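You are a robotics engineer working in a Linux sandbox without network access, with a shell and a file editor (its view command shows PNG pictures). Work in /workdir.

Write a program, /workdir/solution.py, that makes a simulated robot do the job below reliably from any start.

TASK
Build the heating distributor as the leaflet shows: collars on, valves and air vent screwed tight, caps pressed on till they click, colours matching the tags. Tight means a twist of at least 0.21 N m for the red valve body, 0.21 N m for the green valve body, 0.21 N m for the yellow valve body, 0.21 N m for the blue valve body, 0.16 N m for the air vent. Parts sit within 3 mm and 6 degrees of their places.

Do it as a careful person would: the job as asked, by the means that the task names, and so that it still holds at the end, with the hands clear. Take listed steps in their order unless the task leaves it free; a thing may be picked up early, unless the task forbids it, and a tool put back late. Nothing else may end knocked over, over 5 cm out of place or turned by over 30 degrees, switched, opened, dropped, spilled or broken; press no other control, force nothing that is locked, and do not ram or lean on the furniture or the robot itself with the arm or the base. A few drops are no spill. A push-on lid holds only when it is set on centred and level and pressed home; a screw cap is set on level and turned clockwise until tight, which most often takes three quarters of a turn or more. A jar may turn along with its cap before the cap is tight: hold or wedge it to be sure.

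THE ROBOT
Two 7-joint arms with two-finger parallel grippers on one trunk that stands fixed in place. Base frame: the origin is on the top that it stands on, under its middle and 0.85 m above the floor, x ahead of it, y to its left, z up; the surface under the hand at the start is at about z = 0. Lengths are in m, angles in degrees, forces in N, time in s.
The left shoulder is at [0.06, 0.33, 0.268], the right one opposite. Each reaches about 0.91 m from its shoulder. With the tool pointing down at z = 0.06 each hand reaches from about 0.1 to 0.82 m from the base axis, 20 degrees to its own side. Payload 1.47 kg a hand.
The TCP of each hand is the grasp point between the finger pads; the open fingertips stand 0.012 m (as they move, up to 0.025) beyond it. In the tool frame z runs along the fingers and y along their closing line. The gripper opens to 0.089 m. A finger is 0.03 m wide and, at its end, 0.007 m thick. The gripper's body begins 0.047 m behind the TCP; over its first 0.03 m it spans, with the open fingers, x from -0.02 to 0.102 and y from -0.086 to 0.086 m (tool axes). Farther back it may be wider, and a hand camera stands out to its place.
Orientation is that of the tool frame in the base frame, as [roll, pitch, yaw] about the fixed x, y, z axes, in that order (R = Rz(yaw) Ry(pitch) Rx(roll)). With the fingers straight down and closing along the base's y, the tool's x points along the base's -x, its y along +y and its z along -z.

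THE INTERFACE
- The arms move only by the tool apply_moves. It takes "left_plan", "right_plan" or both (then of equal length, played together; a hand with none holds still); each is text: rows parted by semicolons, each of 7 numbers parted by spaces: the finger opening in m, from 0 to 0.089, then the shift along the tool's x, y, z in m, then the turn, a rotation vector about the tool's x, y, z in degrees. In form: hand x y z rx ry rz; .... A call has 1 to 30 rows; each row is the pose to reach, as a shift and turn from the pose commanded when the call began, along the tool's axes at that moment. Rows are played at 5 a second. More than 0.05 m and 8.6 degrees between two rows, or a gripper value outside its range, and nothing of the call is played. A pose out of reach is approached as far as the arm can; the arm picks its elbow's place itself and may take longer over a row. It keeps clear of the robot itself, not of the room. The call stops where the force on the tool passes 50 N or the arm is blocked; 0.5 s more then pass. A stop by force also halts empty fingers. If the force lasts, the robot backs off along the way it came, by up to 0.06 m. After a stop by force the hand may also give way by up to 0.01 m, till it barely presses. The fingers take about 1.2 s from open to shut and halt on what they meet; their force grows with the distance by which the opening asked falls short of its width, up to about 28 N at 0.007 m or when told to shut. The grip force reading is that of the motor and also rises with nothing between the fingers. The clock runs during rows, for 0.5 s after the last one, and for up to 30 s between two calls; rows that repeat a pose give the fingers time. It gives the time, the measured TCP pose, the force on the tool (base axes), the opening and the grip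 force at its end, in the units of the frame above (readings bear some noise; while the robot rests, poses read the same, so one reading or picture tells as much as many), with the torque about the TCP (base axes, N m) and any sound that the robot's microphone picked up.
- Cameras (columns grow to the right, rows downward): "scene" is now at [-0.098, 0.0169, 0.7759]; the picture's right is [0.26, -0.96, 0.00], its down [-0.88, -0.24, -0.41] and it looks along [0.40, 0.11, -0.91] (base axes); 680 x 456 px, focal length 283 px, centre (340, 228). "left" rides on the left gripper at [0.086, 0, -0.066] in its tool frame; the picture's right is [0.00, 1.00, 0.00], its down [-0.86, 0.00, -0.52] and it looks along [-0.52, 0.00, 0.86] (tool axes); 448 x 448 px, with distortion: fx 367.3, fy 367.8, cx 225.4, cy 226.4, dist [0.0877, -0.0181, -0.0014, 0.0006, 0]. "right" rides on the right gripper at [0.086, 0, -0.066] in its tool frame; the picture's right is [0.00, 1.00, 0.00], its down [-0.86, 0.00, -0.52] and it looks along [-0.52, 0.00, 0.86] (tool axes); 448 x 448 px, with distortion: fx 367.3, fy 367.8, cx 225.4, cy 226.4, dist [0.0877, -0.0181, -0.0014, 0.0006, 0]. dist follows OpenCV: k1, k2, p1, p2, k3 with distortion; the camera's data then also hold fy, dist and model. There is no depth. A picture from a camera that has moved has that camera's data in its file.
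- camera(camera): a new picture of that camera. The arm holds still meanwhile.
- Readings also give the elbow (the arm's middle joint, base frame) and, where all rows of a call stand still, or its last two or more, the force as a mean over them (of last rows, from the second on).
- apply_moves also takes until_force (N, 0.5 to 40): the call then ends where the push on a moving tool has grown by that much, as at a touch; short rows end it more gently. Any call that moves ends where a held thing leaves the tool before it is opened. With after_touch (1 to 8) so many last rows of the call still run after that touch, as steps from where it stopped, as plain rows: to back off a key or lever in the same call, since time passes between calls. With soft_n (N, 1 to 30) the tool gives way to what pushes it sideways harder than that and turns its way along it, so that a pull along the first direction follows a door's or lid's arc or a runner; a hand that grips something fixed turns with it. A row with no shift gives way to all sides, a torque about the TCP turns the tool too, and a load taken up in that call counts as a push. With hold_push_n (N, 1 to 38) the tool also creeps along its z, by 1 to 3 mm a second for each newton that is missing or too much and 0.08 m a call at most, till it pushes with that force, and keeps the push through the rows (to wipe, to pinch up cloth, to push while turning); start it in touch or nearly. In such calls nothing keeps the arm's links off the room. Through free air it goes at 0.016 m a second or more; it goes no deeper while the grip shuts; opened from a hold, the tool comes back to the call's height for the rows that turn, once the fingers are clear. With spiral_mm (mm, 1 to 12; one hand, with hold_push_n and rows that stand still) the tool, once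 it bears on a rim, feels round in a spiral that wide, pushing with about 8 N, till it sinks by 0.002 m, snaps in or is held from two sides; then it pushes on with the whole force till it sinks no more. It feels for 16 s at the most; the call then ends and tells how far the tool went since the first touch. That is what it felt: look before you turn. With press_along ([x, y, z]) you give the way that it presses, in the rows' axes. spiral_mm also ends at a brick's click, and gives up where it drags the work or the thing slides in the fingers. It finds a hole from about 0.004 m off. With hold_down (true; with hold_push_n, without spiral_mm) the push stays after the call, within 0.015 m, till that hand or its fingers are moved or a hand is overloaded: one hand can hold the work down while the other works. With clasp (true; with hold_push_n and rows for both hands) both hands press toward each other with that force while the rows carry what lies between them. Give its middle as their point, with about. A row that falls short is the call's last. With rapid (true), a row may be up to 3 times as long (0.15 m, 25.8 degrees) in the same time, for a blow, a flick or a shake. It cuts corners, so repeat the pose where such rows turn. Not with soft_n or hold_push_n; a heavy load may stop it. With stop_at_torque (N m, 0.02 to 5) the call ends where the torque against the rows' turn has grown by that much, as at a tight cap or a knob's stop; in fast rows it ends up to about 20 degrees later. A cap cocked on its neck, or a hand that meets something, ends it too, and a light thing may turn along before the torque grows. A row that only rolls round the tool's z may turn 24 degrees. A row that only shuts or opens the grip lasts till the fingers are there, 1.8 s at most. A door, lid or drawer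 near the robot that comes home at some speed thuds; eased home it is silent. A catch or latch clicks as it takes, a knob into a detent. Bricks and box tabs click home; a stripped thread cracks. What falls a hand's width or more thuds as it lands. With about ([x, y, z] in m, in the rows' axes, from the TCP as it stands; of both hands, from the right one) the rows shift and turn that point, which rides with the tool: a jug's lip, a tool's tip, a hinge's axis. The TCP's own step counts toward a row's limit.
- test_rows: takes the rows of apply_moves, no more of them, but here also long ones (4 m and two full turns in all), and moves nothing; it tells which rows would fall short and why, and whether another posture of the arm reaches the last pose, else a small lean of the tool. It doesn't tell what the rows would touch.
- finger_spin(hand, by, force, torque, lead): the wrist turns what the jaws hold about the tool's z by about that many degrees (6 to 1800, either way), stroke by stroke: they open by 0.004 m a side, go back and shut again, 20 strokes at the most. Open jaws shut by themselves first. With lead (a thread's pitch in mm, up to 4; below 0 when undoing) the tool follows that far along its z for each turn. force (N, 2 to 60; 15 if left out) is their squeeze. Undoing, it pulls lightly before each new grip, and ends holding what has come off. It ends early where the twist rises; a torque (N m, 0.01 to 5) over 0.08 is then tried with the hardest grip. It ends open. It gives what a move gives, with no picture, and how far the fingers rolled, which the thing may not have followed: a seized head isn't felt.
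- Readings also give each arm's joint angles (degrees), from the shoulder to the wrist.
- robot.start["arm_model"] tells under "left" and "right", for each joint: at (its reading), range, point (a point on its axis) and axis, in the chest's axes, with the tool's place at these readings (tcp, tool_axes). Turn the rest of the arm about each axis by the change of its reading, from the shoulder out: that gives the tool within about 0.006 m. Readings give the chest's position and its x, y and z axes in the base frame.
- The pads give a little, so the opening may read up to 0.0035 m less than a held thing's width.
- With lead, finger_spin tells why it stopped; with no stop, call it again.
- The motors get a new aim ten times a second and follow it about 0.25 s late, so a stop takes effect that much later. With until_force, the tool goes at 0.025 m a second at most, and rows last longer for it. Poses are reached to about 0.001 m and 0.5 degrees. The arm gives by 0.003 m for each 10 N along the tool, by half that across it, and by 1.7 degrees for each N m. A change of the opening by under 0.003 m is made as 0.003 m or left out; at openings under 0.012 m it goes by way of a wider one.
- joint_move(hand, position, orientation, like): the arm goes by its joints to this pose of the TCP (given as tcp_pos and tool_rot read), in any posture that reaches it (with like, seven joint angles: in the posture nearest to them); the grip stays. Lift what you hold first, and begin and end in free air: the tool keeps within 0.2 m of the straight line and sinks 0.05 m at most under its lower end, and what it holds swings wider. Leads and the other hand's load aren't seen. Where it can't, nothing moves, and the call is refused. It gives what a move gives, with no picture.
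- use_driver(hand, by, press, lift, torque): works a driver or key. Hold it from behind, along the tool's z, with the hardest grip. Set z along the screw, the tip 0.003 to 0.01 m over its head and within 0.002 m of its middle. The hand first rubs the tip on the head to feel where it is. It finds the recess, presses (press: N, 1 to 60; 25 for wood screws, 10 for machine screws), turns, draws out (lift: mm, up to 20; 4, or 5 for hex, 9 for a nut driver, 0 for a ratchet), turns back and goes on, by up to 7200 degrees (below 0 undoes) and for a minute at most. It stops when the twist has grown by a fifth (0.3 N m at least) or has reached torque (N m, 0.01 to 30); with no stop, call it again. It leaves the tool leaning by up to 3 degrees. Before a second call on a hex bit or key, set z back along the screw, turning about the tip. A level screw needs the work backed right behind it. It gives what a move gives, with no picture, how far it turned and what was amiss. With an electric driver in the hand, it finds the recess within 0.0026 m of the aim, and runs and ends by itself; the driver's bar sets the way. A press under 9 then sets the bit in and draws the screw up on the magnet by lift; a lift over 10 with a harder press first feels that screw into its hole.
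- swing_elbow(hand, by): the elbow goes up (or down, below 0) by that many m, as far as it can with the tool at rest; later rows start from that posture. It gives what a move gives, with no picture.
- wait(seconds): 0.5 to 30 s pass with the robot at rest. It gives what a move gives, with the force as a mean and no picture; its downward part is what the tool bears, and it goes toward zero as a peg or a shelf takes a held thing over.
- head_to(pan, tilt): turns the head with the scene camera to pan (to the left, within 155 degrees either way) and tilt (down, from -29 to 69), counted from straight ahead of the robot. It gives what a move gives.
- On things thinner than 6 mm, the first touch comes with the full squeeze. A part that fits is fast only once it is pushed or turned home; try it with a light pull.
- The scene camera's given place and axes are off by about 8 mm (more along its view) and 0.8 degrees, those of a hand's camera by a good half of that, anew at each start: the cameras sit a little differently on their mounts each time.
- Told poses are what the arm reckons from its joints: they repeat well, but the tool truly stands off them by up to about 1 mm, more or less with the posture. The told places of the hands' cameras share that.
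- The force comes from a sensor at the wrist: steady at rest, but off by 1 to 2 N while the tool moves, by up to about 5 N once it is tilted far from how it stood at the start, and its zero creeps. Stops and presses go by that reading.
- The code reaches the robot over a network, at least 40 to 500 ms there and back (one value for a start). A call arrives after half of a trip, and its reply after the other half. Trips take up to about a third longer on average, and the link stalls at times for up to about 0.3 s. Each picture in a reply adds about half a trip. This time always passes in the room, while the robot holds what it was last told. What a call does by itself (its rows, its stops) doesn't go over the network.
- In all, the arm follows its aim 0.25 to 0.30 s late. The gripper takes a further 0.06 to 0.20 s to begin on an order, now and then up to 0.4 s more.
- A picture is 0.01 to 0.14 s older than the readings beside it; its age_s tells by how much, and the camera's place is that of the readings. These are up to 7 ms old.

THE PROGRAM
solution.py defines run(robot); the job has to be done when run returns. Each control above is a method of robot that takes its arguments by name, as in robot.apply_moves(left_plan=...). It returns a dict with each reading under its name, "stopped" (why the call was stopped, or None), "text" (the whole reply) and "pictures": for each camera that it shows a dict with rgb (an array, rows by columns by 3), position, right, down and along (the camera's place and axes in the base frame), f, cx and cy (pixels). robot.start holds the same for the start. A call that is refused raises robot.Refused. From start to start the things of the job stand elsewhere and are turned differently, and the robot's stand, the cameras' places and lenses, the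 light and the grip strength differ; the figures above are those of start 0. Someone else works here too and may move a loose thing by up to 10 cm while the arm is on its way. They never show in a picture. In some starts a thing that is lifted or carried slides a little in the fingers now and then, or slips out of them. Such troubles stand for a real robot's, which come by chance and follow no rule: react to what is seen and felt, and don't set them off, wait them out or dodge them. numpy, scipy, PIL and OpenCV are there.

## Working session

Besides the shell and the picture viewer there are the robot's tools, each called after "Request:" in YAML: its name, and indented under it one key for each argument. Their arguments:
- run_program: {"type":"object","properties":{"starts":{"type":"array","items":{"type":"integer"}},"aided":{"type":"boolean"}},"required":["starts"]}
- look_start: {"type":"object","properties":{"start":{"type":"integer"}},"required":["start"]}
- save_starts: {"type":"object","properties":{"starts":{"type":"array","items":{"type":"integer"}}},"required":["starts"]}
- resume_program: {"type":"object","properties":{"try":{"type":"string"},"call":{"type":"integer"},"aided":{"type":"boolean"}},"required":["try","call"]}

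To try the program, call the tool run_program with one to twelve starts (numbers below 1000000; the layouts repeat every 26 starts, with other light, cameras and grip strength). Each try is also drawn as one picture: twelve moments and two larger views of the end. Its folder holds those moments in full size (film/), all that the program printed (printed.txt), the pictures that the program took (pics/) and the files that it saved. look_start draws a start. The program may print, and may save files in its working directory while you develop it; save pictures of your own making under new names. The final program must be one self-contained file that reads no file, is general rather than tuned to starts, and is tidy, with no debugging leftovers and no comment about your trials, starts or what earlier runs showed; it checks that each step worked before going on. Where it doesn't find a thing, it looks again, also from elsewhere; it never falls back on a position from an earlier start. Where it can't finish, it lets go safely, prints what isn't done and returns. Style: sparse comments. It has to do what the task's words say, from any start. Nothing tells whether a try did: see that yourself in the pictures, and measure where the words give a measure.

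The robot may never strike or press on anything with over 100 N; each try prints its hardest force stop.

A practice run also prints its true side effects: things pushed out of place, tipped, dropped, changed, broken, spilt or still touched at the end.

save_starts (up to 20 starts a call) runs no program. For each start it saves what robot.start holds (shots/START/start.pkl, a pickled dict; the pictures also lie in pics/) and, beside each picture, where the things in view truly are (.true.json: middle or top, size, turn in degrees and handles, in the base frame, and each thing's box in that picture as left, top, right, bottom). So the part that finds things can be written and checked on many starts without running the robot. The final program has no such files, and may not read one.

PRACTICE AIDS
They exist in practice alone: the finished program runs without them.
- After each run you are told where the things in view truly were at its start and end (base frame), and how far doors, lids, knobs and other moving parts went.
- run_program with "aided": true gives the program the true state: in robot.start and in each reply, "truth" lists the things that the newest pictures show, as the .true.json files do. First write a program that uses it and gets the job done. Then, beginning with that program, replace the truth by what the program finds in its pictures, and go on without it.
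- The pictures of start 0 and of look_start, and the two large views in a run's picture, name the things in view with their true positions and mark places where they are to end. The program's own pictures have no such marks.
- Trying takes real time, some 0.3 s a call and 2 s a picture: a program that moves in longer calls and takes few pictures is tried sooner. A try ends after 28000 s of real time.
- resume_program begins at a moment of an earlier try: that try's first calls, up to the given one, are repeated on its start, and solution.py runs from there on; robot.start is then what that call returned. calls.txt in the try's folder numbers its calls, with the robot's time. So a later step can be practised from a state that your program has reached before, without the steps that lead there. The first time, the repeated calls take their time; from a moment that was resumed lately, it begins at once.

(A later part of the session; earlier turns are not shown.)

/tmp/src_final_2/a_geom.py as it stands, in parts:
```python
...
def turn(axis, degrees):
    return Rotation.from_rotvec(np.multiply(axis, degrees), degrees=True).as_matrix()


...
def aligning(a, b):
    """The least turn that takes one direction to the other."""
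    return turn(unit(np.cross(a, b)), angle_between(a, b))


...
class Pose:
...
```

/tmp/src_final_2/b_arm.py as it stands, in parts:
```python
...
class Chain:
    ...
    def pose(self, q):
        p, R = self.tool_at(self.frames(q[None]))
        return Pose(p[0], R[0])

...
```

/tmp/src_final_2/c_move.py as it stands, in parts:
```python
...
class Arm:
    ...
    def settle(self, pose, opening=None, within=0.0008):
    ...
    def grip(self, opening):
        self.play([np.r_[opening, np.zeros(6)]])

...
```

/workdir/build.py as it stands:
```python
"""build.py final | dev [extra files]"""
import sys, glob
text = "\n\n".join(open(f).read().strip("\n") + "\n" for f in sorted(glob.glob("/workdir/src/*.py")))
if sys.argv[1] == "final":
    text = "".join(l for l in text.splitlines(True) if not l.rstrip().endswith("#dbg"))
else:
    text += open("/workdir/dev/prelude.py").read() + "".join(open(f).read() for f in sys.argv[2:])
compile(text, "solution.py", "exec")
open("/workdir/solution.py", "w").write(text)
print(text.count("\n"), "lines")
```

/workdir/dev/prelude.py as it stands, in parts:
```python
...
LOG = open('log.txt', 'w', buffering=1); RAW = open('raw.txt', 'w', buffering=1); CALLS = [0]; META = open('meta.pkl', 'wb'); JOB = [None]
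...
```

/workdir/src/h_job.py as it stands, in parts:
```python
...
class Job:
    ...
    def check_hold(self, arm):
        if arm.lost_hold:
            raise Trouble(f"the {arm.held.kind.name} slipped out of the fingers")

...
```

View /tmp/m1.png

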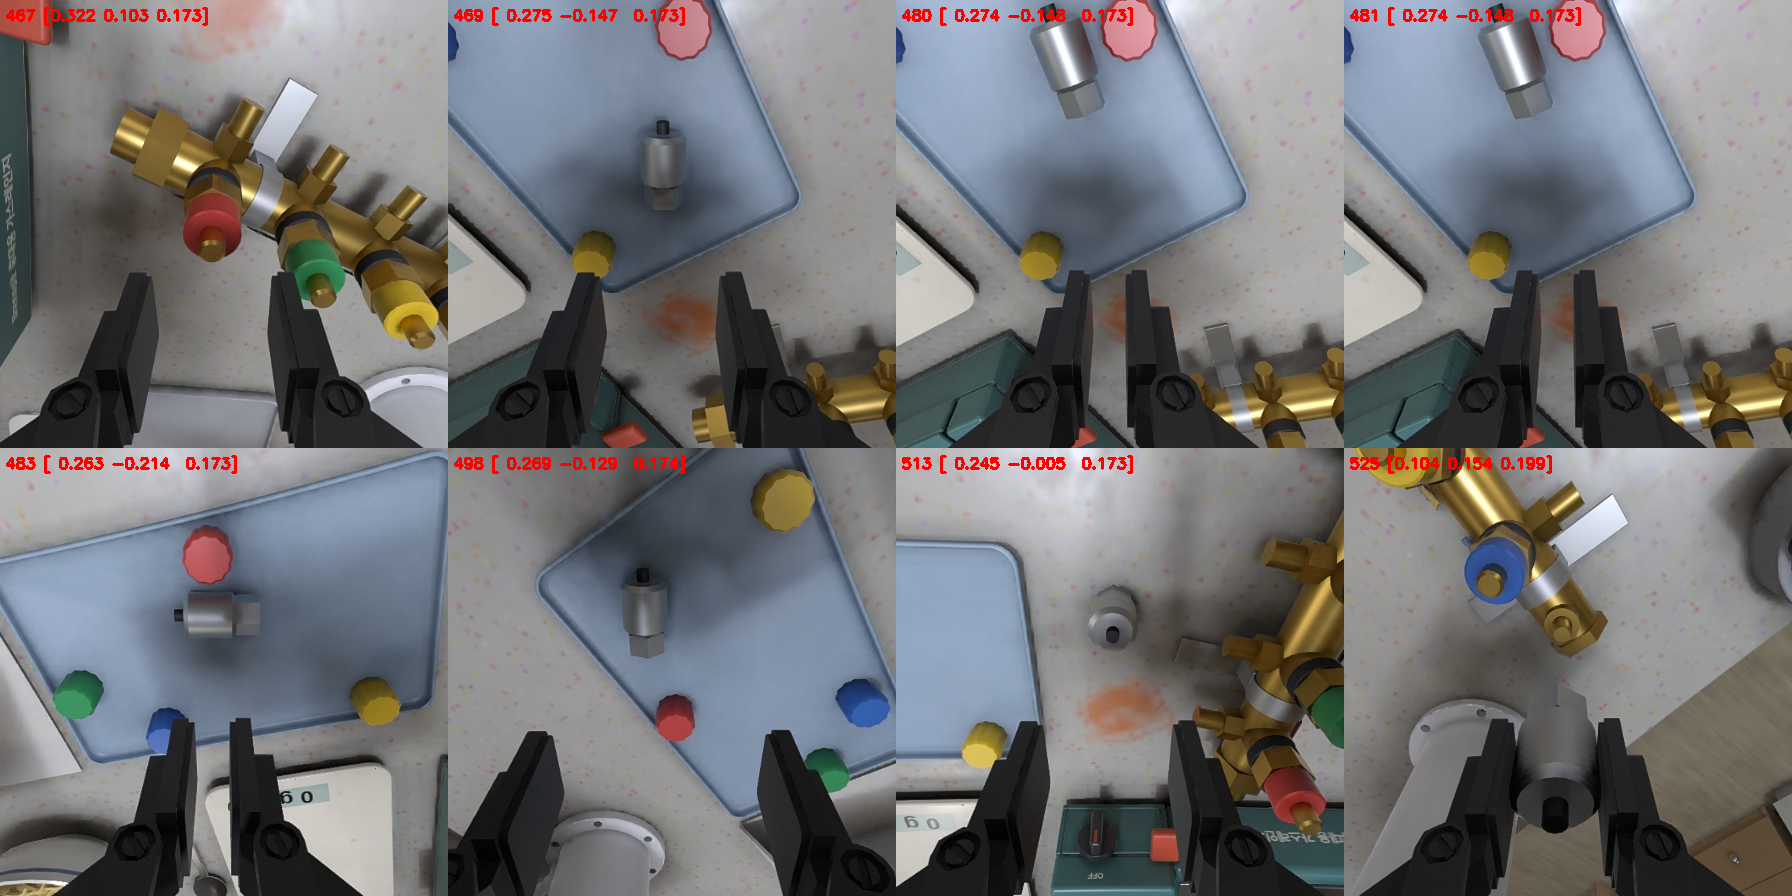

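View /tmp/m2.png

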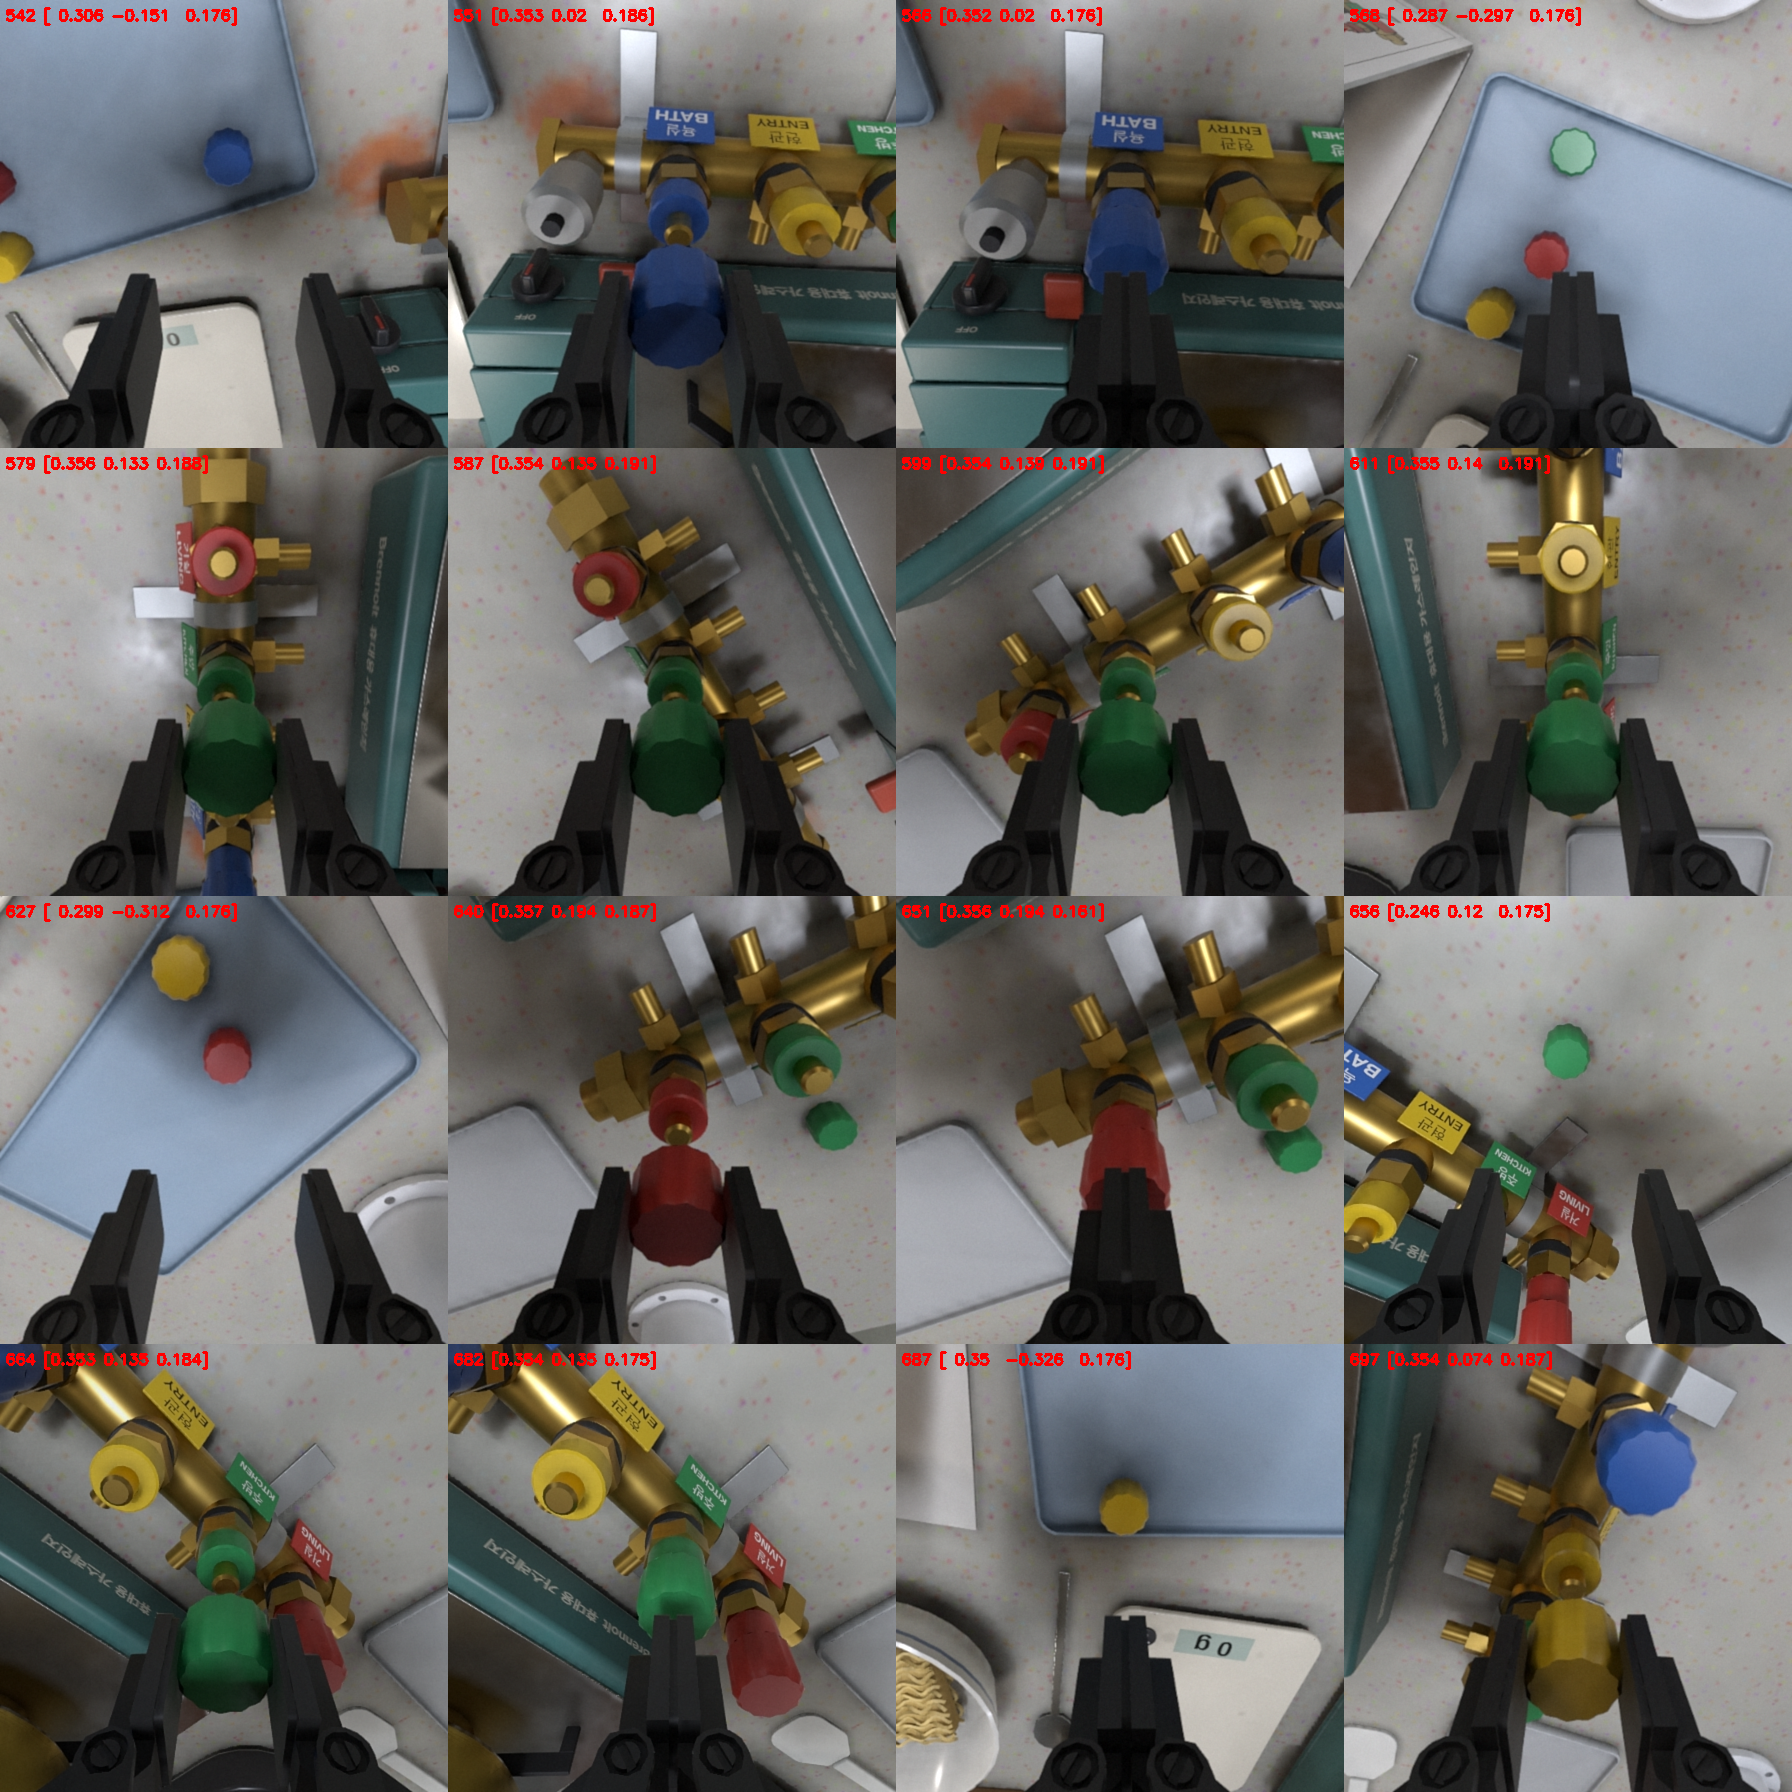

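```bash
cd /workdir; cat /tmp/x1.py; cat > /tmp/xd.py <<'EOF'

# ---- test: let go of some parts over the bar
_set_on = Job.set_on; _count = {}; _OFFS = OFFSETS
def _dropping(self, arm, seat):
    sort = seat.kind.sort; n = _count[sort] = _count.get(sort, 0) + 1
    if n == (1 if sort == "air vent" else 2):
        rng = np.random.default_rng(int(abs(self.bench.bar.p[0]) * 1e7) + len(sort))
        off = turn(Z, rng.uniform(0, 360))[:, 0] * rng.uniform(*_OFFS)
        held, stud = arm.held, self.bench.bar((seat.x, 0, 0))
        tool = Pose(R=aligning((arm.pose @ held.pose).axis, Z) @ arm.pose.R)
        arm.settle(tool + (stud + off + 0.15 * Z - tool(held.pose.p)))
        print("DROP", seat.kind.name, "off", (1e3 * self.bench.bar.R.T @ off).round(), "call", CALLS[0], file=LOG)
        arm.grip(arm.width + 0.008); arm.grip(0)
        self.check_hold(arm)
    return _set_on(self, arm, seat)
Job.set_on = _dropping
_n = [0]
def STOP_AT_TROUBLE(t):
    _n[0] += 1
    return _n[0] > 30
EOF
sed 's/OFFSETS/(0, 0.0003)/' /tmp/xd.py > /tmp/xd0.py; python3 build.py dev /tmp/xd0.py; cat dev/sum.py
```

```text
_n=[0]
def STOP_AT_TROUBLE(t):
    _n[0]+=1
    return _n[0]>=10
2150 lines
"""short summary of runs: sum.py NNN"""
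import sys,glob,re
for d in sorted(glob.glob(f'/workdir/runs/{sys.argv[1]}_*')):
    L=open(d+'/log.txt').read().splitlines()
    t=[l for l in L if l.startswith('t ')]
    print('==',d.split('/')[-1], t[-1] if t else '', '|', open(d+'/printed.txt').read().strip().splitlines()[-1:])
    for l in L:
        if 'TROUBLE' in l or 'LEANT' in l or ('HEARD' in l and 'snap' not in l) or l.startswith(('survey','tags')): print('  ',l[:150])
    ins={}
    for l in L:
        if 'inspect' in l:
            w=l.split(); s=w[-7]; ins.setdefault(s,[]).append(float(w[-3] if s=='collar' else w[-5]))
    print('   inspect min',{k:min(v) for k,v in ins.items()},'slips',sum('SLIP' in l for l in L),'set_on',sum('set_on' in l for l in L),'puts',sum('   put' in l for l in L),
          'twists',[re.findall(r'([-\d.]+)\]',l)[0] for l in L if 'twists' in l], 'held min', min([max(map(float,re.findall(r'\(([\d.]+), \[',l))) for l in L if '   held' in l],default=0))
```

Request:
run_program:
  starts: [352749,97952]
  aided: true

```text
start 352749: the program ran to its end; ended at 1558 s after 866 calls; force stops 0; side effects: fm red cap on the floor; picture: runs/039_start352749/film.png
truly, at the start (base frame, m): distributor bar middle [0.248, 0.022, 0.044], turned -32.0 degrees; seal collar middle [0.241, 0.482, 0.009], turned 7.0 degrees; seal collar middle [0.251, 0.434, 0.009], turned -91.0 degrees; seal collar middle [0.25, 0.367, 0.009], turned -91.0 degrees; seal collar middle [0.249, 0.3, 0.009], turned -91.0 degrees; red valve body middle [0.327, 0.354, 0.018], turned 135.0 degrees; red valve cap middle [0.285, -0.183, 0.017], turned -116.0 degrees; green valve body middle [0.344, 0.399, 0.018], turned -106.0 degrees; green valve cap middle [0.27, -0.259, 0.017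], turned -143.0 degrees; yellow valve body middle [0.25, 0.526, 0.018], turned 86.0 degrees; yellow valve cap middle [0.205, -0.245, 0.017], turned -25.0 degrees; blue valve body middle [0.297, 0.407, 0.018], turned 90.0 degrees; blue valve cap middle [0.29, -0.393, 0.017], turned 20.0 degrees; air vent middle [0.293, -0.341, 0.019], turned 108.0 degrees; rice cooker cook button middle [0.49, 0.379, 0.075], slid to -0.0 (shut 0.0, open 0.003); canister lever middle [0.429, -0.063, 0.062], turned to 0.0 degrees (shut 0.0, open 45.0)
truly, at the end (base frame, m): distributor bar middle [0.248, 0.023, 0.044], turned -32.0 degrees; seal collar middle [0.315, -0.019, 0.071], turned -101.0 degrees; seal collar middle [0.216, 0.042, 0.071], turned -128.0 degrees; seal collar middle [0.265, 0.011, 0.071], turned -103.0 degrees; red valve body middle [0.167, 0.073, 0.099], turned -6.0 degrees; green valve body middle [0.216, 0.042, 0.099], turned 22.0 degrees; green valve cap middle [0.216, 0.042, 0.123], turned -129.0 degrees; yellow valve body middle [0.265, 0.012, 0.099], turned 22.0 degrees; yellow valve cap middle [0.265, 0.012, 0.123], turned -102.0 degrees; blue valve body middle [0.315, -0.018, 0.099], turned 30.0 degrees; blue valve cap middle [0.315, -0.018, 0.123], turned 139.0 degrees; air vent middle [0.359, -0.046, 0.094], turned -96.0 degrees; leaflet middle [0.263, -0.67, 0.133], turned -91.0 degrees; rice cooker cancel button middle [0.49, 0.451, 0.075], slid to -0.0 (shut 0.0, open 0.003); noodle block middle [0.52, -0.53, 0.041], turned -80.0 degrees; noodle bowl middle [0.52, -0.53, 0.038], turned -161.0 degrees
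truly, parts that move: rice cooker cook button slides from 0 (shut) to 3 (open) mm: -0 at the start, -0 to -0 on the way, -0 at the end; canister lever turns from 0 (shut) to 45 (open) degrees: 0 at the start, 0 to 0 on the way, 0 at the end; rice cooker cancel button slides from 0 (shut) to 3 (open) mm: -0 at the start, -0 to -0 on the way, -0 at the end; camping stove knob turns from 0 (shut) to 150 (open) degrees: 0 at the start, 0 to 0 on the way, 0 at the end; kitchen scale tare button slides from 0 (shut) to 2 (open) mm: -0 at the start, -0 to -0 on the way, -0 at the end; rice cooker lid turns from 0 (shut) to 92 (open) degrees: -0 at the start, -0 to -0 on the way, -0 at the end; canister cover turns from 0 (shut) to 88 (open) degrees: -0 at the start, -0 to -0 on the way, -0 at the end
the collar slipped out of the fingers; trying again
the collar is not home; trying again
the green valve slipped out of the fingers; trying again
the left hand was stopped as it rose; trying again
the air vent slipped out of the fingers; trying again
the red cap slipped out of the fingers; trying again
the red cap is not home; trying again
the fingers can't get at the red cap; trying again
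a red cap can't be found
Not done: red cap

start 97952: the program ran to its end; ended at 1250 s after 584 calls; force stops 0; side effects: none; picture: runs/039_start97952/film.png
truly, at the start (base frame, m): distributor bar middle [0.235, 0.121, 0.044], turned 167.0 degrees; seal collar middle [0.214, 0.594, 0.009], turned -83.0 degrees; seal collar middle [0.222, 0.528, 0.009], turned -83.0 degrees; seal collar middle [0.238, 0.395, 0.009], turned -83.0 degrees; red valve body middle [0.34, 0.492, 0.018], turned 5.0 degrees; red valve cap middle [0.226, -0.211, 0.017], turned -36.0 degrees; green valve body middle [0.293, 0.604, 0.028], turned -83.0 degrees; green valve cap middle [0.306, -0.332, 0.017], turned -148.0 degrees; yellow valve body middle [0.287, 0.391, 0.018], turned -111.0 degrees; yellow valve cap middle [0.362, -0.112, 0.017], turned -177.0 degrees; blue valve body middle [0.272, 0.528, 0.018], turned 142.0 degrees; blue valve cap middle [0.355, -0.278, 0.017], turned 101.0 degrees; air vent middle [0.276, -0.15, 0.019], turned 0.0 degrees; noodle pot middle [0.58, 0.165, 0.151], turned -90.0 degrees; canister lever middle [0.429, 0.037, 0.062], turned to 0.0 degrees (shut 0.0, open 45.0); canister cover middle [0.598, -0.02, 0.083], turned to -0.0 degrees (shut 0.0, open 88.0)
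truly, at the end (base frame, m): distributor bar middle [0.234, 0.123, 0.044], turned 166.0 degrees; seal collar middle [0.213, 0.128, 0.071], turned 125.0 degrees; seal collar middle [0.326, 0.1, 0.071], turned -83.0 degrees; seal collar middle [0.269, 0.115, 0.071], turned -53.0 degrees; seal collar middle [0.156, 0.141, 0.071], turned -112.0 degrees; red valve body middle [0.326, 0.1, 0.099], turned -149.0 degrees; red valve cap middle [0.326, 0.1, 0.123], turned -96.0 degrees; green valve body middle [0.269, 0.114, 0.099], turned -168.0 degrees; green valve cap middle [0.269, 0.114, 0.123], turned 94.0 degrees; yellow valve body middle [0.213, 0.128, 0.099], turned 108.0 degrees; yellow valve cap middle [0.213, 0.128, 0.123], turned -157.0 degrees; blue valve body middle [0.157, 0.141, 0.099], turned 77.0 degrees; blue valve cap middle [0.157, 0.141, 0.123], turned 177.0 degrees; air vent middle [0.106, 0.154, 0.094], turned 167.0 degrees; leaflet middle [0.296, -0.582, 0.133], turned -90.0 degrees; rice cooker cancel button middle [0.49, 0.551, 0.075], slid to -0.0 (shut 0.0, open 0.003)
truly, parts that move: canister lever turns from 0 (shut) to 45 (open) degrees: 0 at the start, 0 to 0 on the way, 0 at the end; canister cover turns from 0 (shut) to 88 (open) degrees: -0 at the start, -0 to -0 on the way, -0 at the end; rice cooker cancel button slides from 0 (shut) to 3 (open) mm: -0 at the start, -0 to -0 on the way, -0 at the end; rice cooker cook button slides from 0 (shut) to 3 (open) mm: -0 at the start, -0 to -0 on the way, -0 at the end; kitchen scale tare button slides from 0 (shut) to 2 (open) mm: -0 at the start, -0 to -0 on the way, -0 at the end; camping stove knob turns from 0 (shut) to 150 (open) degrees: 0 at the start, 0 to 0 on the way, 0 at the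 end; lid lock handle turns from 0 (shut) to 90 (open) degrees: 0 at the start, 0 to 0 on the way, 0 at the end; rice cooker lid turns from 0 (shut) to 92 (open) degrees: -0 at the start, -0 to -0 on the way, -0 at the end
the collar was not gripped; trying again
the collar slipped out of the fingers; trying again
the collar is not home; trying again
the blue valve slipped out of the fingers; trying again
the air vent slipped out of the fingers; trying again
the red cap slipped out of the fingers; trying again
The distributor is built.
```

```bash
cd /workdir; export OMP_NUM_THREADS=1 OPENBLAS_NUM_THREADS=1; for r in 039_start352749 039_start97952; do echo == $r; grep -A16 DROP runs/$r/log.txt | cut -c1-190; done
```

```text
== 039_start352749
DROP collar off [-0.  0.  0.] call 68
TROUBLE the collar slipped out of the fingers call 70
t 147.6 call 71 [2, 1, 1, 0, 0, 0, 0, 0, 0, 0, 0, 0, 0]
   bar [0.81 0.68 0.52] moved [0.  0.2]
   bar [0.81 0.68 0.53] moved [-0.1 -0.2]
   inspect collar edge 0.82 paint 0.98 dz 0.3
t 148.9 call 74 [2, 2, 1, 0, 0, 0, 0, 0, 0, 0, 0, 0, 0]
   bar [0.83 0.63 0.62] moved [0.2 0.5]
   bar [0.82 0.62 0.62] moved [-0.1 -0.1]
   inspect collar edge 0.45 paint 0.0 dz -1.5
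   bar [0.77 0.58 0.39] moved [ 0.1 -0.2]
   inspect collar edge 0.39 paint 0.0 dz -0.3
   bar [0.77 0.5  0.48] moved [ 0.2 -0.4]
   inspect collar edge 0.55 paint 0.0 dz -0.6
TROUBLE the collar is not home call 81
t 158.9 call 81 [2, 2, 0, 0, 0, 0, 0, 0, 0, 0, 0, 0, 0]
   hover collar [(0.73, [0.5, -1.1, 0.0])]
--
DROP green valve off [ 0. -0.  0.] call 231
TROUBLE the green valve slipped out of the fingers call 233
t 478.0 call 234 [2, 2, 2, 2, 0, 1, 0, 2, 0, 0, 0, 0, 0]
   bar [0.84 0.55 0.43] moved [ 0.2 -0. ]
   inspect green valve edge 0.77 paint 0.07 dz 5.5
   stroke 280 of 280 stopped False T [-0.06  0.01  0.04] F [2.8 3.3 1. ] z 0.1262 total 280
   stroke 280 of 280 stopped False T [-0.04  0.02  0.04] F [2.7 3.5 1.8] z 0.1243 total 560
   stroke 280 of 280 stopped False T [-0.03  0.03  0.06] F [2.7 2.9 1. ] z 0.123 total 840
   stroke 245 of 280 stopped True T [ 0.04  0.09 -0.26] F [ 0.1 -1.6 -0.1] z 0.1225 total 1085
      twists [-0.17, 0.16, 0.12, 0.08, 0.04, 0.01, -0.02, -0.06, -0.09, -0.15, -0.17, 0.25, 0.42] w 0.0281
   bar [0.82 0.36 0.42] moved [-0.3 -0.2]
   inspect green valve edge 0.7 paint 0.05 dz 0.4
t 545.8 call 279 [2, 2, 2, 2, 0, 2, 0, 2, 0, 0, 0, 0, 0]
   hover red valve [(0.57, [-1.0, -0.7, -1.6])]
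   grasp l l red valve [0.3194 0.3207 0.0275] [0. 0. 1.] toll 0 room 7.0 open 0.041 tilt 0 False
   lift 1.0
   held red valve [(0.78, [0.6, 0.4, -0.2, -0.1, -1.2]), (0.79, [1.0, 0.4, -0.8, -0.5, -1.1])] 
--
DROP air vent off [-0.  0.  0.] call 496
TROUBLE the air vent slipped out of the fingers call 498
t 1002.3 call 499 [2, 2, 2, 2, 2, 2, 2, 2, 1, 0, 0, 0, 0]
   bar [0.72 0.25 0.37] moved [-0.1 -0.1]
   inspect air vent edge 0.58 paint 0.04 dz 5.0
   stroke 320 of 320 stopped False T [0.01 0.04 0.02] F [ 0.9 -0.2  0.7] z 0.1234 total 320
   stroke 320 of 320 stopped False T [0.01 0.09 0.04] F [4.3 0.2 0.4] z 0.1203 total 640
   stroke 320 of 320 stopped False T [0.03 0.07 0.04] F [ 4.  -0.4  0.3] z 0.1197 total 960
   stroke 107 of 310 stopped True T [ 0.02  0.03 -0.18] F [1.5 0.4 0.6] z 0.1185 total 1067
      twists [-0.02, 0.22, 0.22, 0.24, 0.22, 0.26] w 0.03
   bar [0.77 0.26 0.24] moved [ 0.4 -0. ]
   inspect air vent edge 0.62 paint 0.0 dz 0.6
t 1063.2 call 537 [2, 2, 2, 2, 2, 2, 2, 2, 2, 0, 0, 0, 0]
   hover green cap [(0.23, [1.5, 1.2, 0.0])]
   grasp r r green cap [ 0.2682 -0.2593  0.0165] [0. 0. 1.] toll 0 room 7.0 open 0.0437 tilt 0 False
   lift 0.0
   held green cap [(0.88, [0.4, -0.3, 0.4, 0.3, -0.0]), (0.88, [-0.4, -0.4, 1.3, 0.8, -0.0])] 
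--
DROP red cap off [ 0. -0.  0.] call 574
   HEARD ['heard: thud'] call 576
TROUBLE the red cap slipped out of the fingers call 576
t 1139.0 call 577 [2, 2, 2, 2, 2, 2, 2, 2, 2, 1, 2, 0, 0]
   bar [0.71 0.4  0.5 ] moved [0.2 1.5]
   inspect red cap edge 0.26 paint 0.0 dz 2.9
   bar [0.71 0.4  0.5 ] moved [-0.2  0.1]
   inspect red cap edge 0.27 paint 0.0 dz 3.0
   bar [0.71 0.39 0.46] moved [ 0.3 -0.3]
   inspect red cap edge 0.3 paint 0.0 dz 1.8
   bar [0.71 0.43 0.48] moved [-0.1  0.2]
   inspect red cap edge 0.18 paint 0.0 dz 3.5
TROUBLE the red cap is not home call 588
t 1156.7 call 588 [2, 2, 2, 2, 2, 2, 2, 2, 2, 0, 2, 0, 0]
   bar [0.73 0.37 0.49] moved [ 0.4 -0.3]
   search [0.17 0.07 0.  ] [] call 590
   bar [0.7  0.33 0.37] moved [-0.5  1. ]
== 039_start97952
DROP collar off [-0. -0.  0.] call 79
TROUBLE the collar slipped out of the fingers call 81
t 192.9 call 82 [2, 1, 1, 0, 0, 0, 0, 0, 0, 0, 0, 0, 0]
   bar [0.81 0.64 0.49] moved [ 0.  -0.2]
   bar [0.81 0.63 0.49] moved [ 0. -0.]
   inspect collar edge 0.81 paint 0.8 dz 0.5
t 194.2 call 85 [2, 2, 1, 0, 0, 0, 0, 0, 0, 0, 0, 0, 0]
   bar [0.77 0.59 0.48] moved [ 0.4 -0. ]
   bar [0.77 0.59 0.48] moved [-0. -0.]
   inspect collar edge 0.43 paint 0.0 dz -0.4
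   bar [0.75 0.57 0.43] moved [0.3 0.4]
   inspect collar edge 0.46 paint 0.0 dz -1.1
   bar [0.72 0.51 0.36] moved [-0.7 -0.2]
   inspect collar edge 0.31 paint 0.0 dz -0.6
TROUBLE the collar is not home call 93
t 210.8 call 93 [2, 2, 0, 0, 0, 0, 0, 0, 0, 0, 0, 0, 0]
   hover collar [(0.7, [-0.5, -0.0, 0.0])]
--
DROP blue valve off [-0. -0.  0.] call 204
TROUBLE the blue valve slipped out of the fingers call 206
t 457.2 call 207 [2, 2, 2, 2, 0, 2, 0, 1, 0, 0, 0, 0, 0]
   bar [0.73 0.39 0.3 ] moved [-0.2 -0.2]
   inspect blue valve edge 0.74 paint 0.02 dz 5.4
   stroke 290 of 290 stopped False T [ 0.12 -0.01 -0.01] F [ 0.3 -0.9  0.8] z 0.1269 total 290
   stroke 280 of 280 stopped False T [0.09 0.02 0.02] F [-0.1 -0.5  1.1] z 0.1252 total 570
   stroke 280 of 280 stopped False T [-0.19 -0.09  0.03] F [-0.3  1.9  2.1] z 0.1236 total 851
   stroke 236 of 280 stopped True T [ 0.12  0.1  -0.31] F [ 0.7 -0.3  0.7] z 0.1222 total 1087
      twists [-0.02, 0.53] w 0.0307
   bar [0.75 0.37 0.31] moved [ 0.4 -0.1]
   inspect blue valve edge 0.68 paint 0.06 dz -0.4
t 522.6 call 242 [2, 2, 2, 2, 0, 2, 0, 2, 0, 0, 0, 0, 0]
   hover yellow valve [(0.65, [0.2, 0.5, 0.0])]
   grasp l l yellow valve [0.2861 0.3919 0.0179] [-0.36 -0.93  0.  ] toll 120 room 6.8 open 0.0463 tilt 0 False
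   lift 0.9
   put 0 left at [0.27  0.545 0.018] tool z [ 0. -0. -1.] cost 26
--
DROP air vent off [-0. -0.  0.] call 427
TROUBLE the air vent slipped out of the fingers call 429
t 957.7 call 430 [2, 2, 2, 2, 2, 2, 2, 2, 1, 0, 0, 0, 0]
   bar [0.7  0.25 0.37] moved [-0.1 -0. ]
   inspect air vent edge 0.58 paint 0.01 dz 6.5
   stroke 321 of 320 stopped False T [ 0.06 -0.03  0.03] F [2.9 0.1 1.2] z 0.1223 total 321
   stroke 270 of 270 stopped False T [ 0.1  -0.15  0.03] F [ 5.3 -0.9  2.1] z 0.1216 total 590
   stroke 260 of 260 stopped False T [ 0.07 -0.29  0.03] F [ 5.1 -2.4  0.8] z 0.1201 total 850
   stroke 213 of 270 stopped True T [ 0.06 -0.15 -0.19] F [-5.4 -1.6  1.5] z 0.1185 total 1063
      twists [-0.16, 0.21, 0.21, 0.23, 0.25, 0.25, 0.28] w 0.03
   bar [0.77 0.44 0.35] moved [-0.3 -0.4]
   inspect air vent edge 0.65 paint 0.0 dz 1.2
t 1027.6 call 469 [2, 2, 2, 2, 2, 2, 2, 2, 2, 0, 0, 0, 0]
   search [0.11 0.15 0.  ] [] call 471
   bar [0.75 0.43 0.49] moved [ 0.2 -0.5]
   search [0.27 0.12 0.  ] [('yellow cap', [0.361, -0.112, 0.017], [0.0, 0.0, 1.0], 0.33), ('red cap', [0.448, 0.028, 0.015], [-0.0, -1.0, 0.0], -0.1)] call 473
t 1032.6 call 473 [2, 2, 2, 2, 2, 2, 2, 2, 2, 0, 0, 0, 0]
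--
DROP red cap off [0. 0. 0.] call 513
TROUBLE the red cap slipped out of the fingers call 515
t 1121.6 call 516 [2, 2, 2, 2, 2, 2, 2, 2, 2, 1, 0, 0, 2]
   bar [0.72 0.34 0.45] moved [-0.  -0.4]
   inspect red cap edge 0.65 paint 0.0 dz 0.5
   HEARD ['heard: snap'] call 527
   press 'heard: snap' tips 0.1346 F [-2.   0.9  3.9]
   bar [0.74 0.36 0.47] moved [-0.1 -0.2]
   inspect red cap edge 0.75 paint 0.0 dz -0.1
t 1142.5 call 529 [2, 2, 2, 2, 2, 2, 2, 2, 2, 2, 0, 0, 2]
   hover yellow cap [(0.42, [1.0, -0.6, 0.0])]
   grasp r r yellow cap [ 0.362  -0.112   0.0165] [0. 0. 1.] toll 20 room 7.0 open 0.0437 tilt 0 False
   lift 0.1
   held yellow cap [(0.93, [0.4, 0.9, 0.2, 0.2, 0.0]), (0.93, [0.1, 0.8, 0.5, 0.6, 0.0])] 
   bar [0.72 0.4  0.47] moved [0.4 0.2]
   set_on yellow cap x 0.021 aim [0. 0.] at [ -0.2   0.5 121.2] touched True stud [0.2119 0.1283 0.    ]
   set_on yellow cap x 0.021 aim [ 0.  -0.8] at [  0.3   0.4 111. ] touched True stud [0.2119 0.1283 0.    ]
```

View /workdir/runs/039_start352749/film.png

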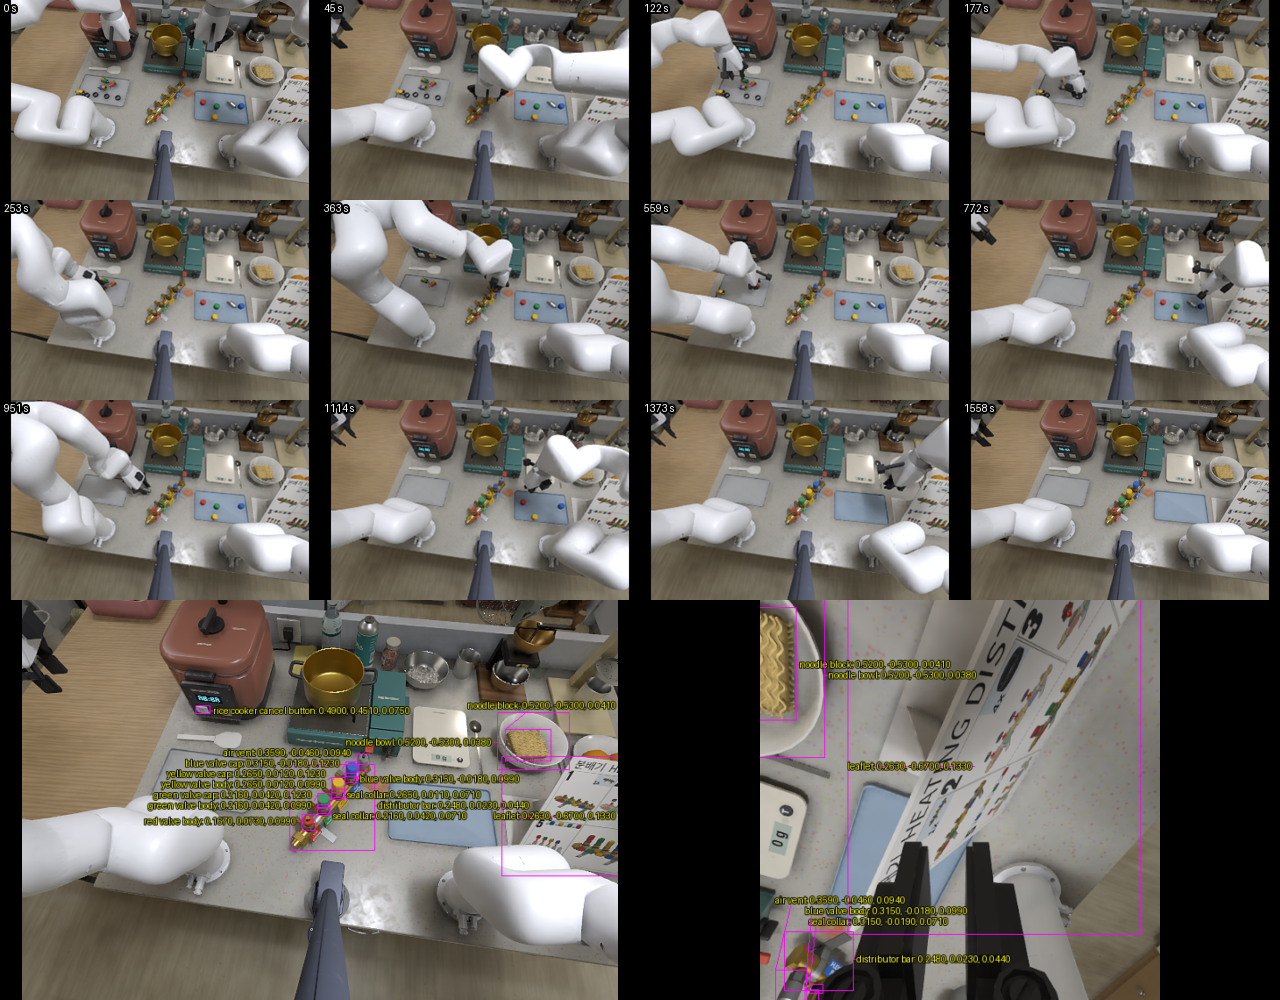

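```bash
cd /workdir; sed 's/OFFSETS/(0.006, 0.06)/' /tmp/xd.py > /tmp/xd1.py; python3 build.py dev /tmp/xd1.py
```

```text
2150 lines
```

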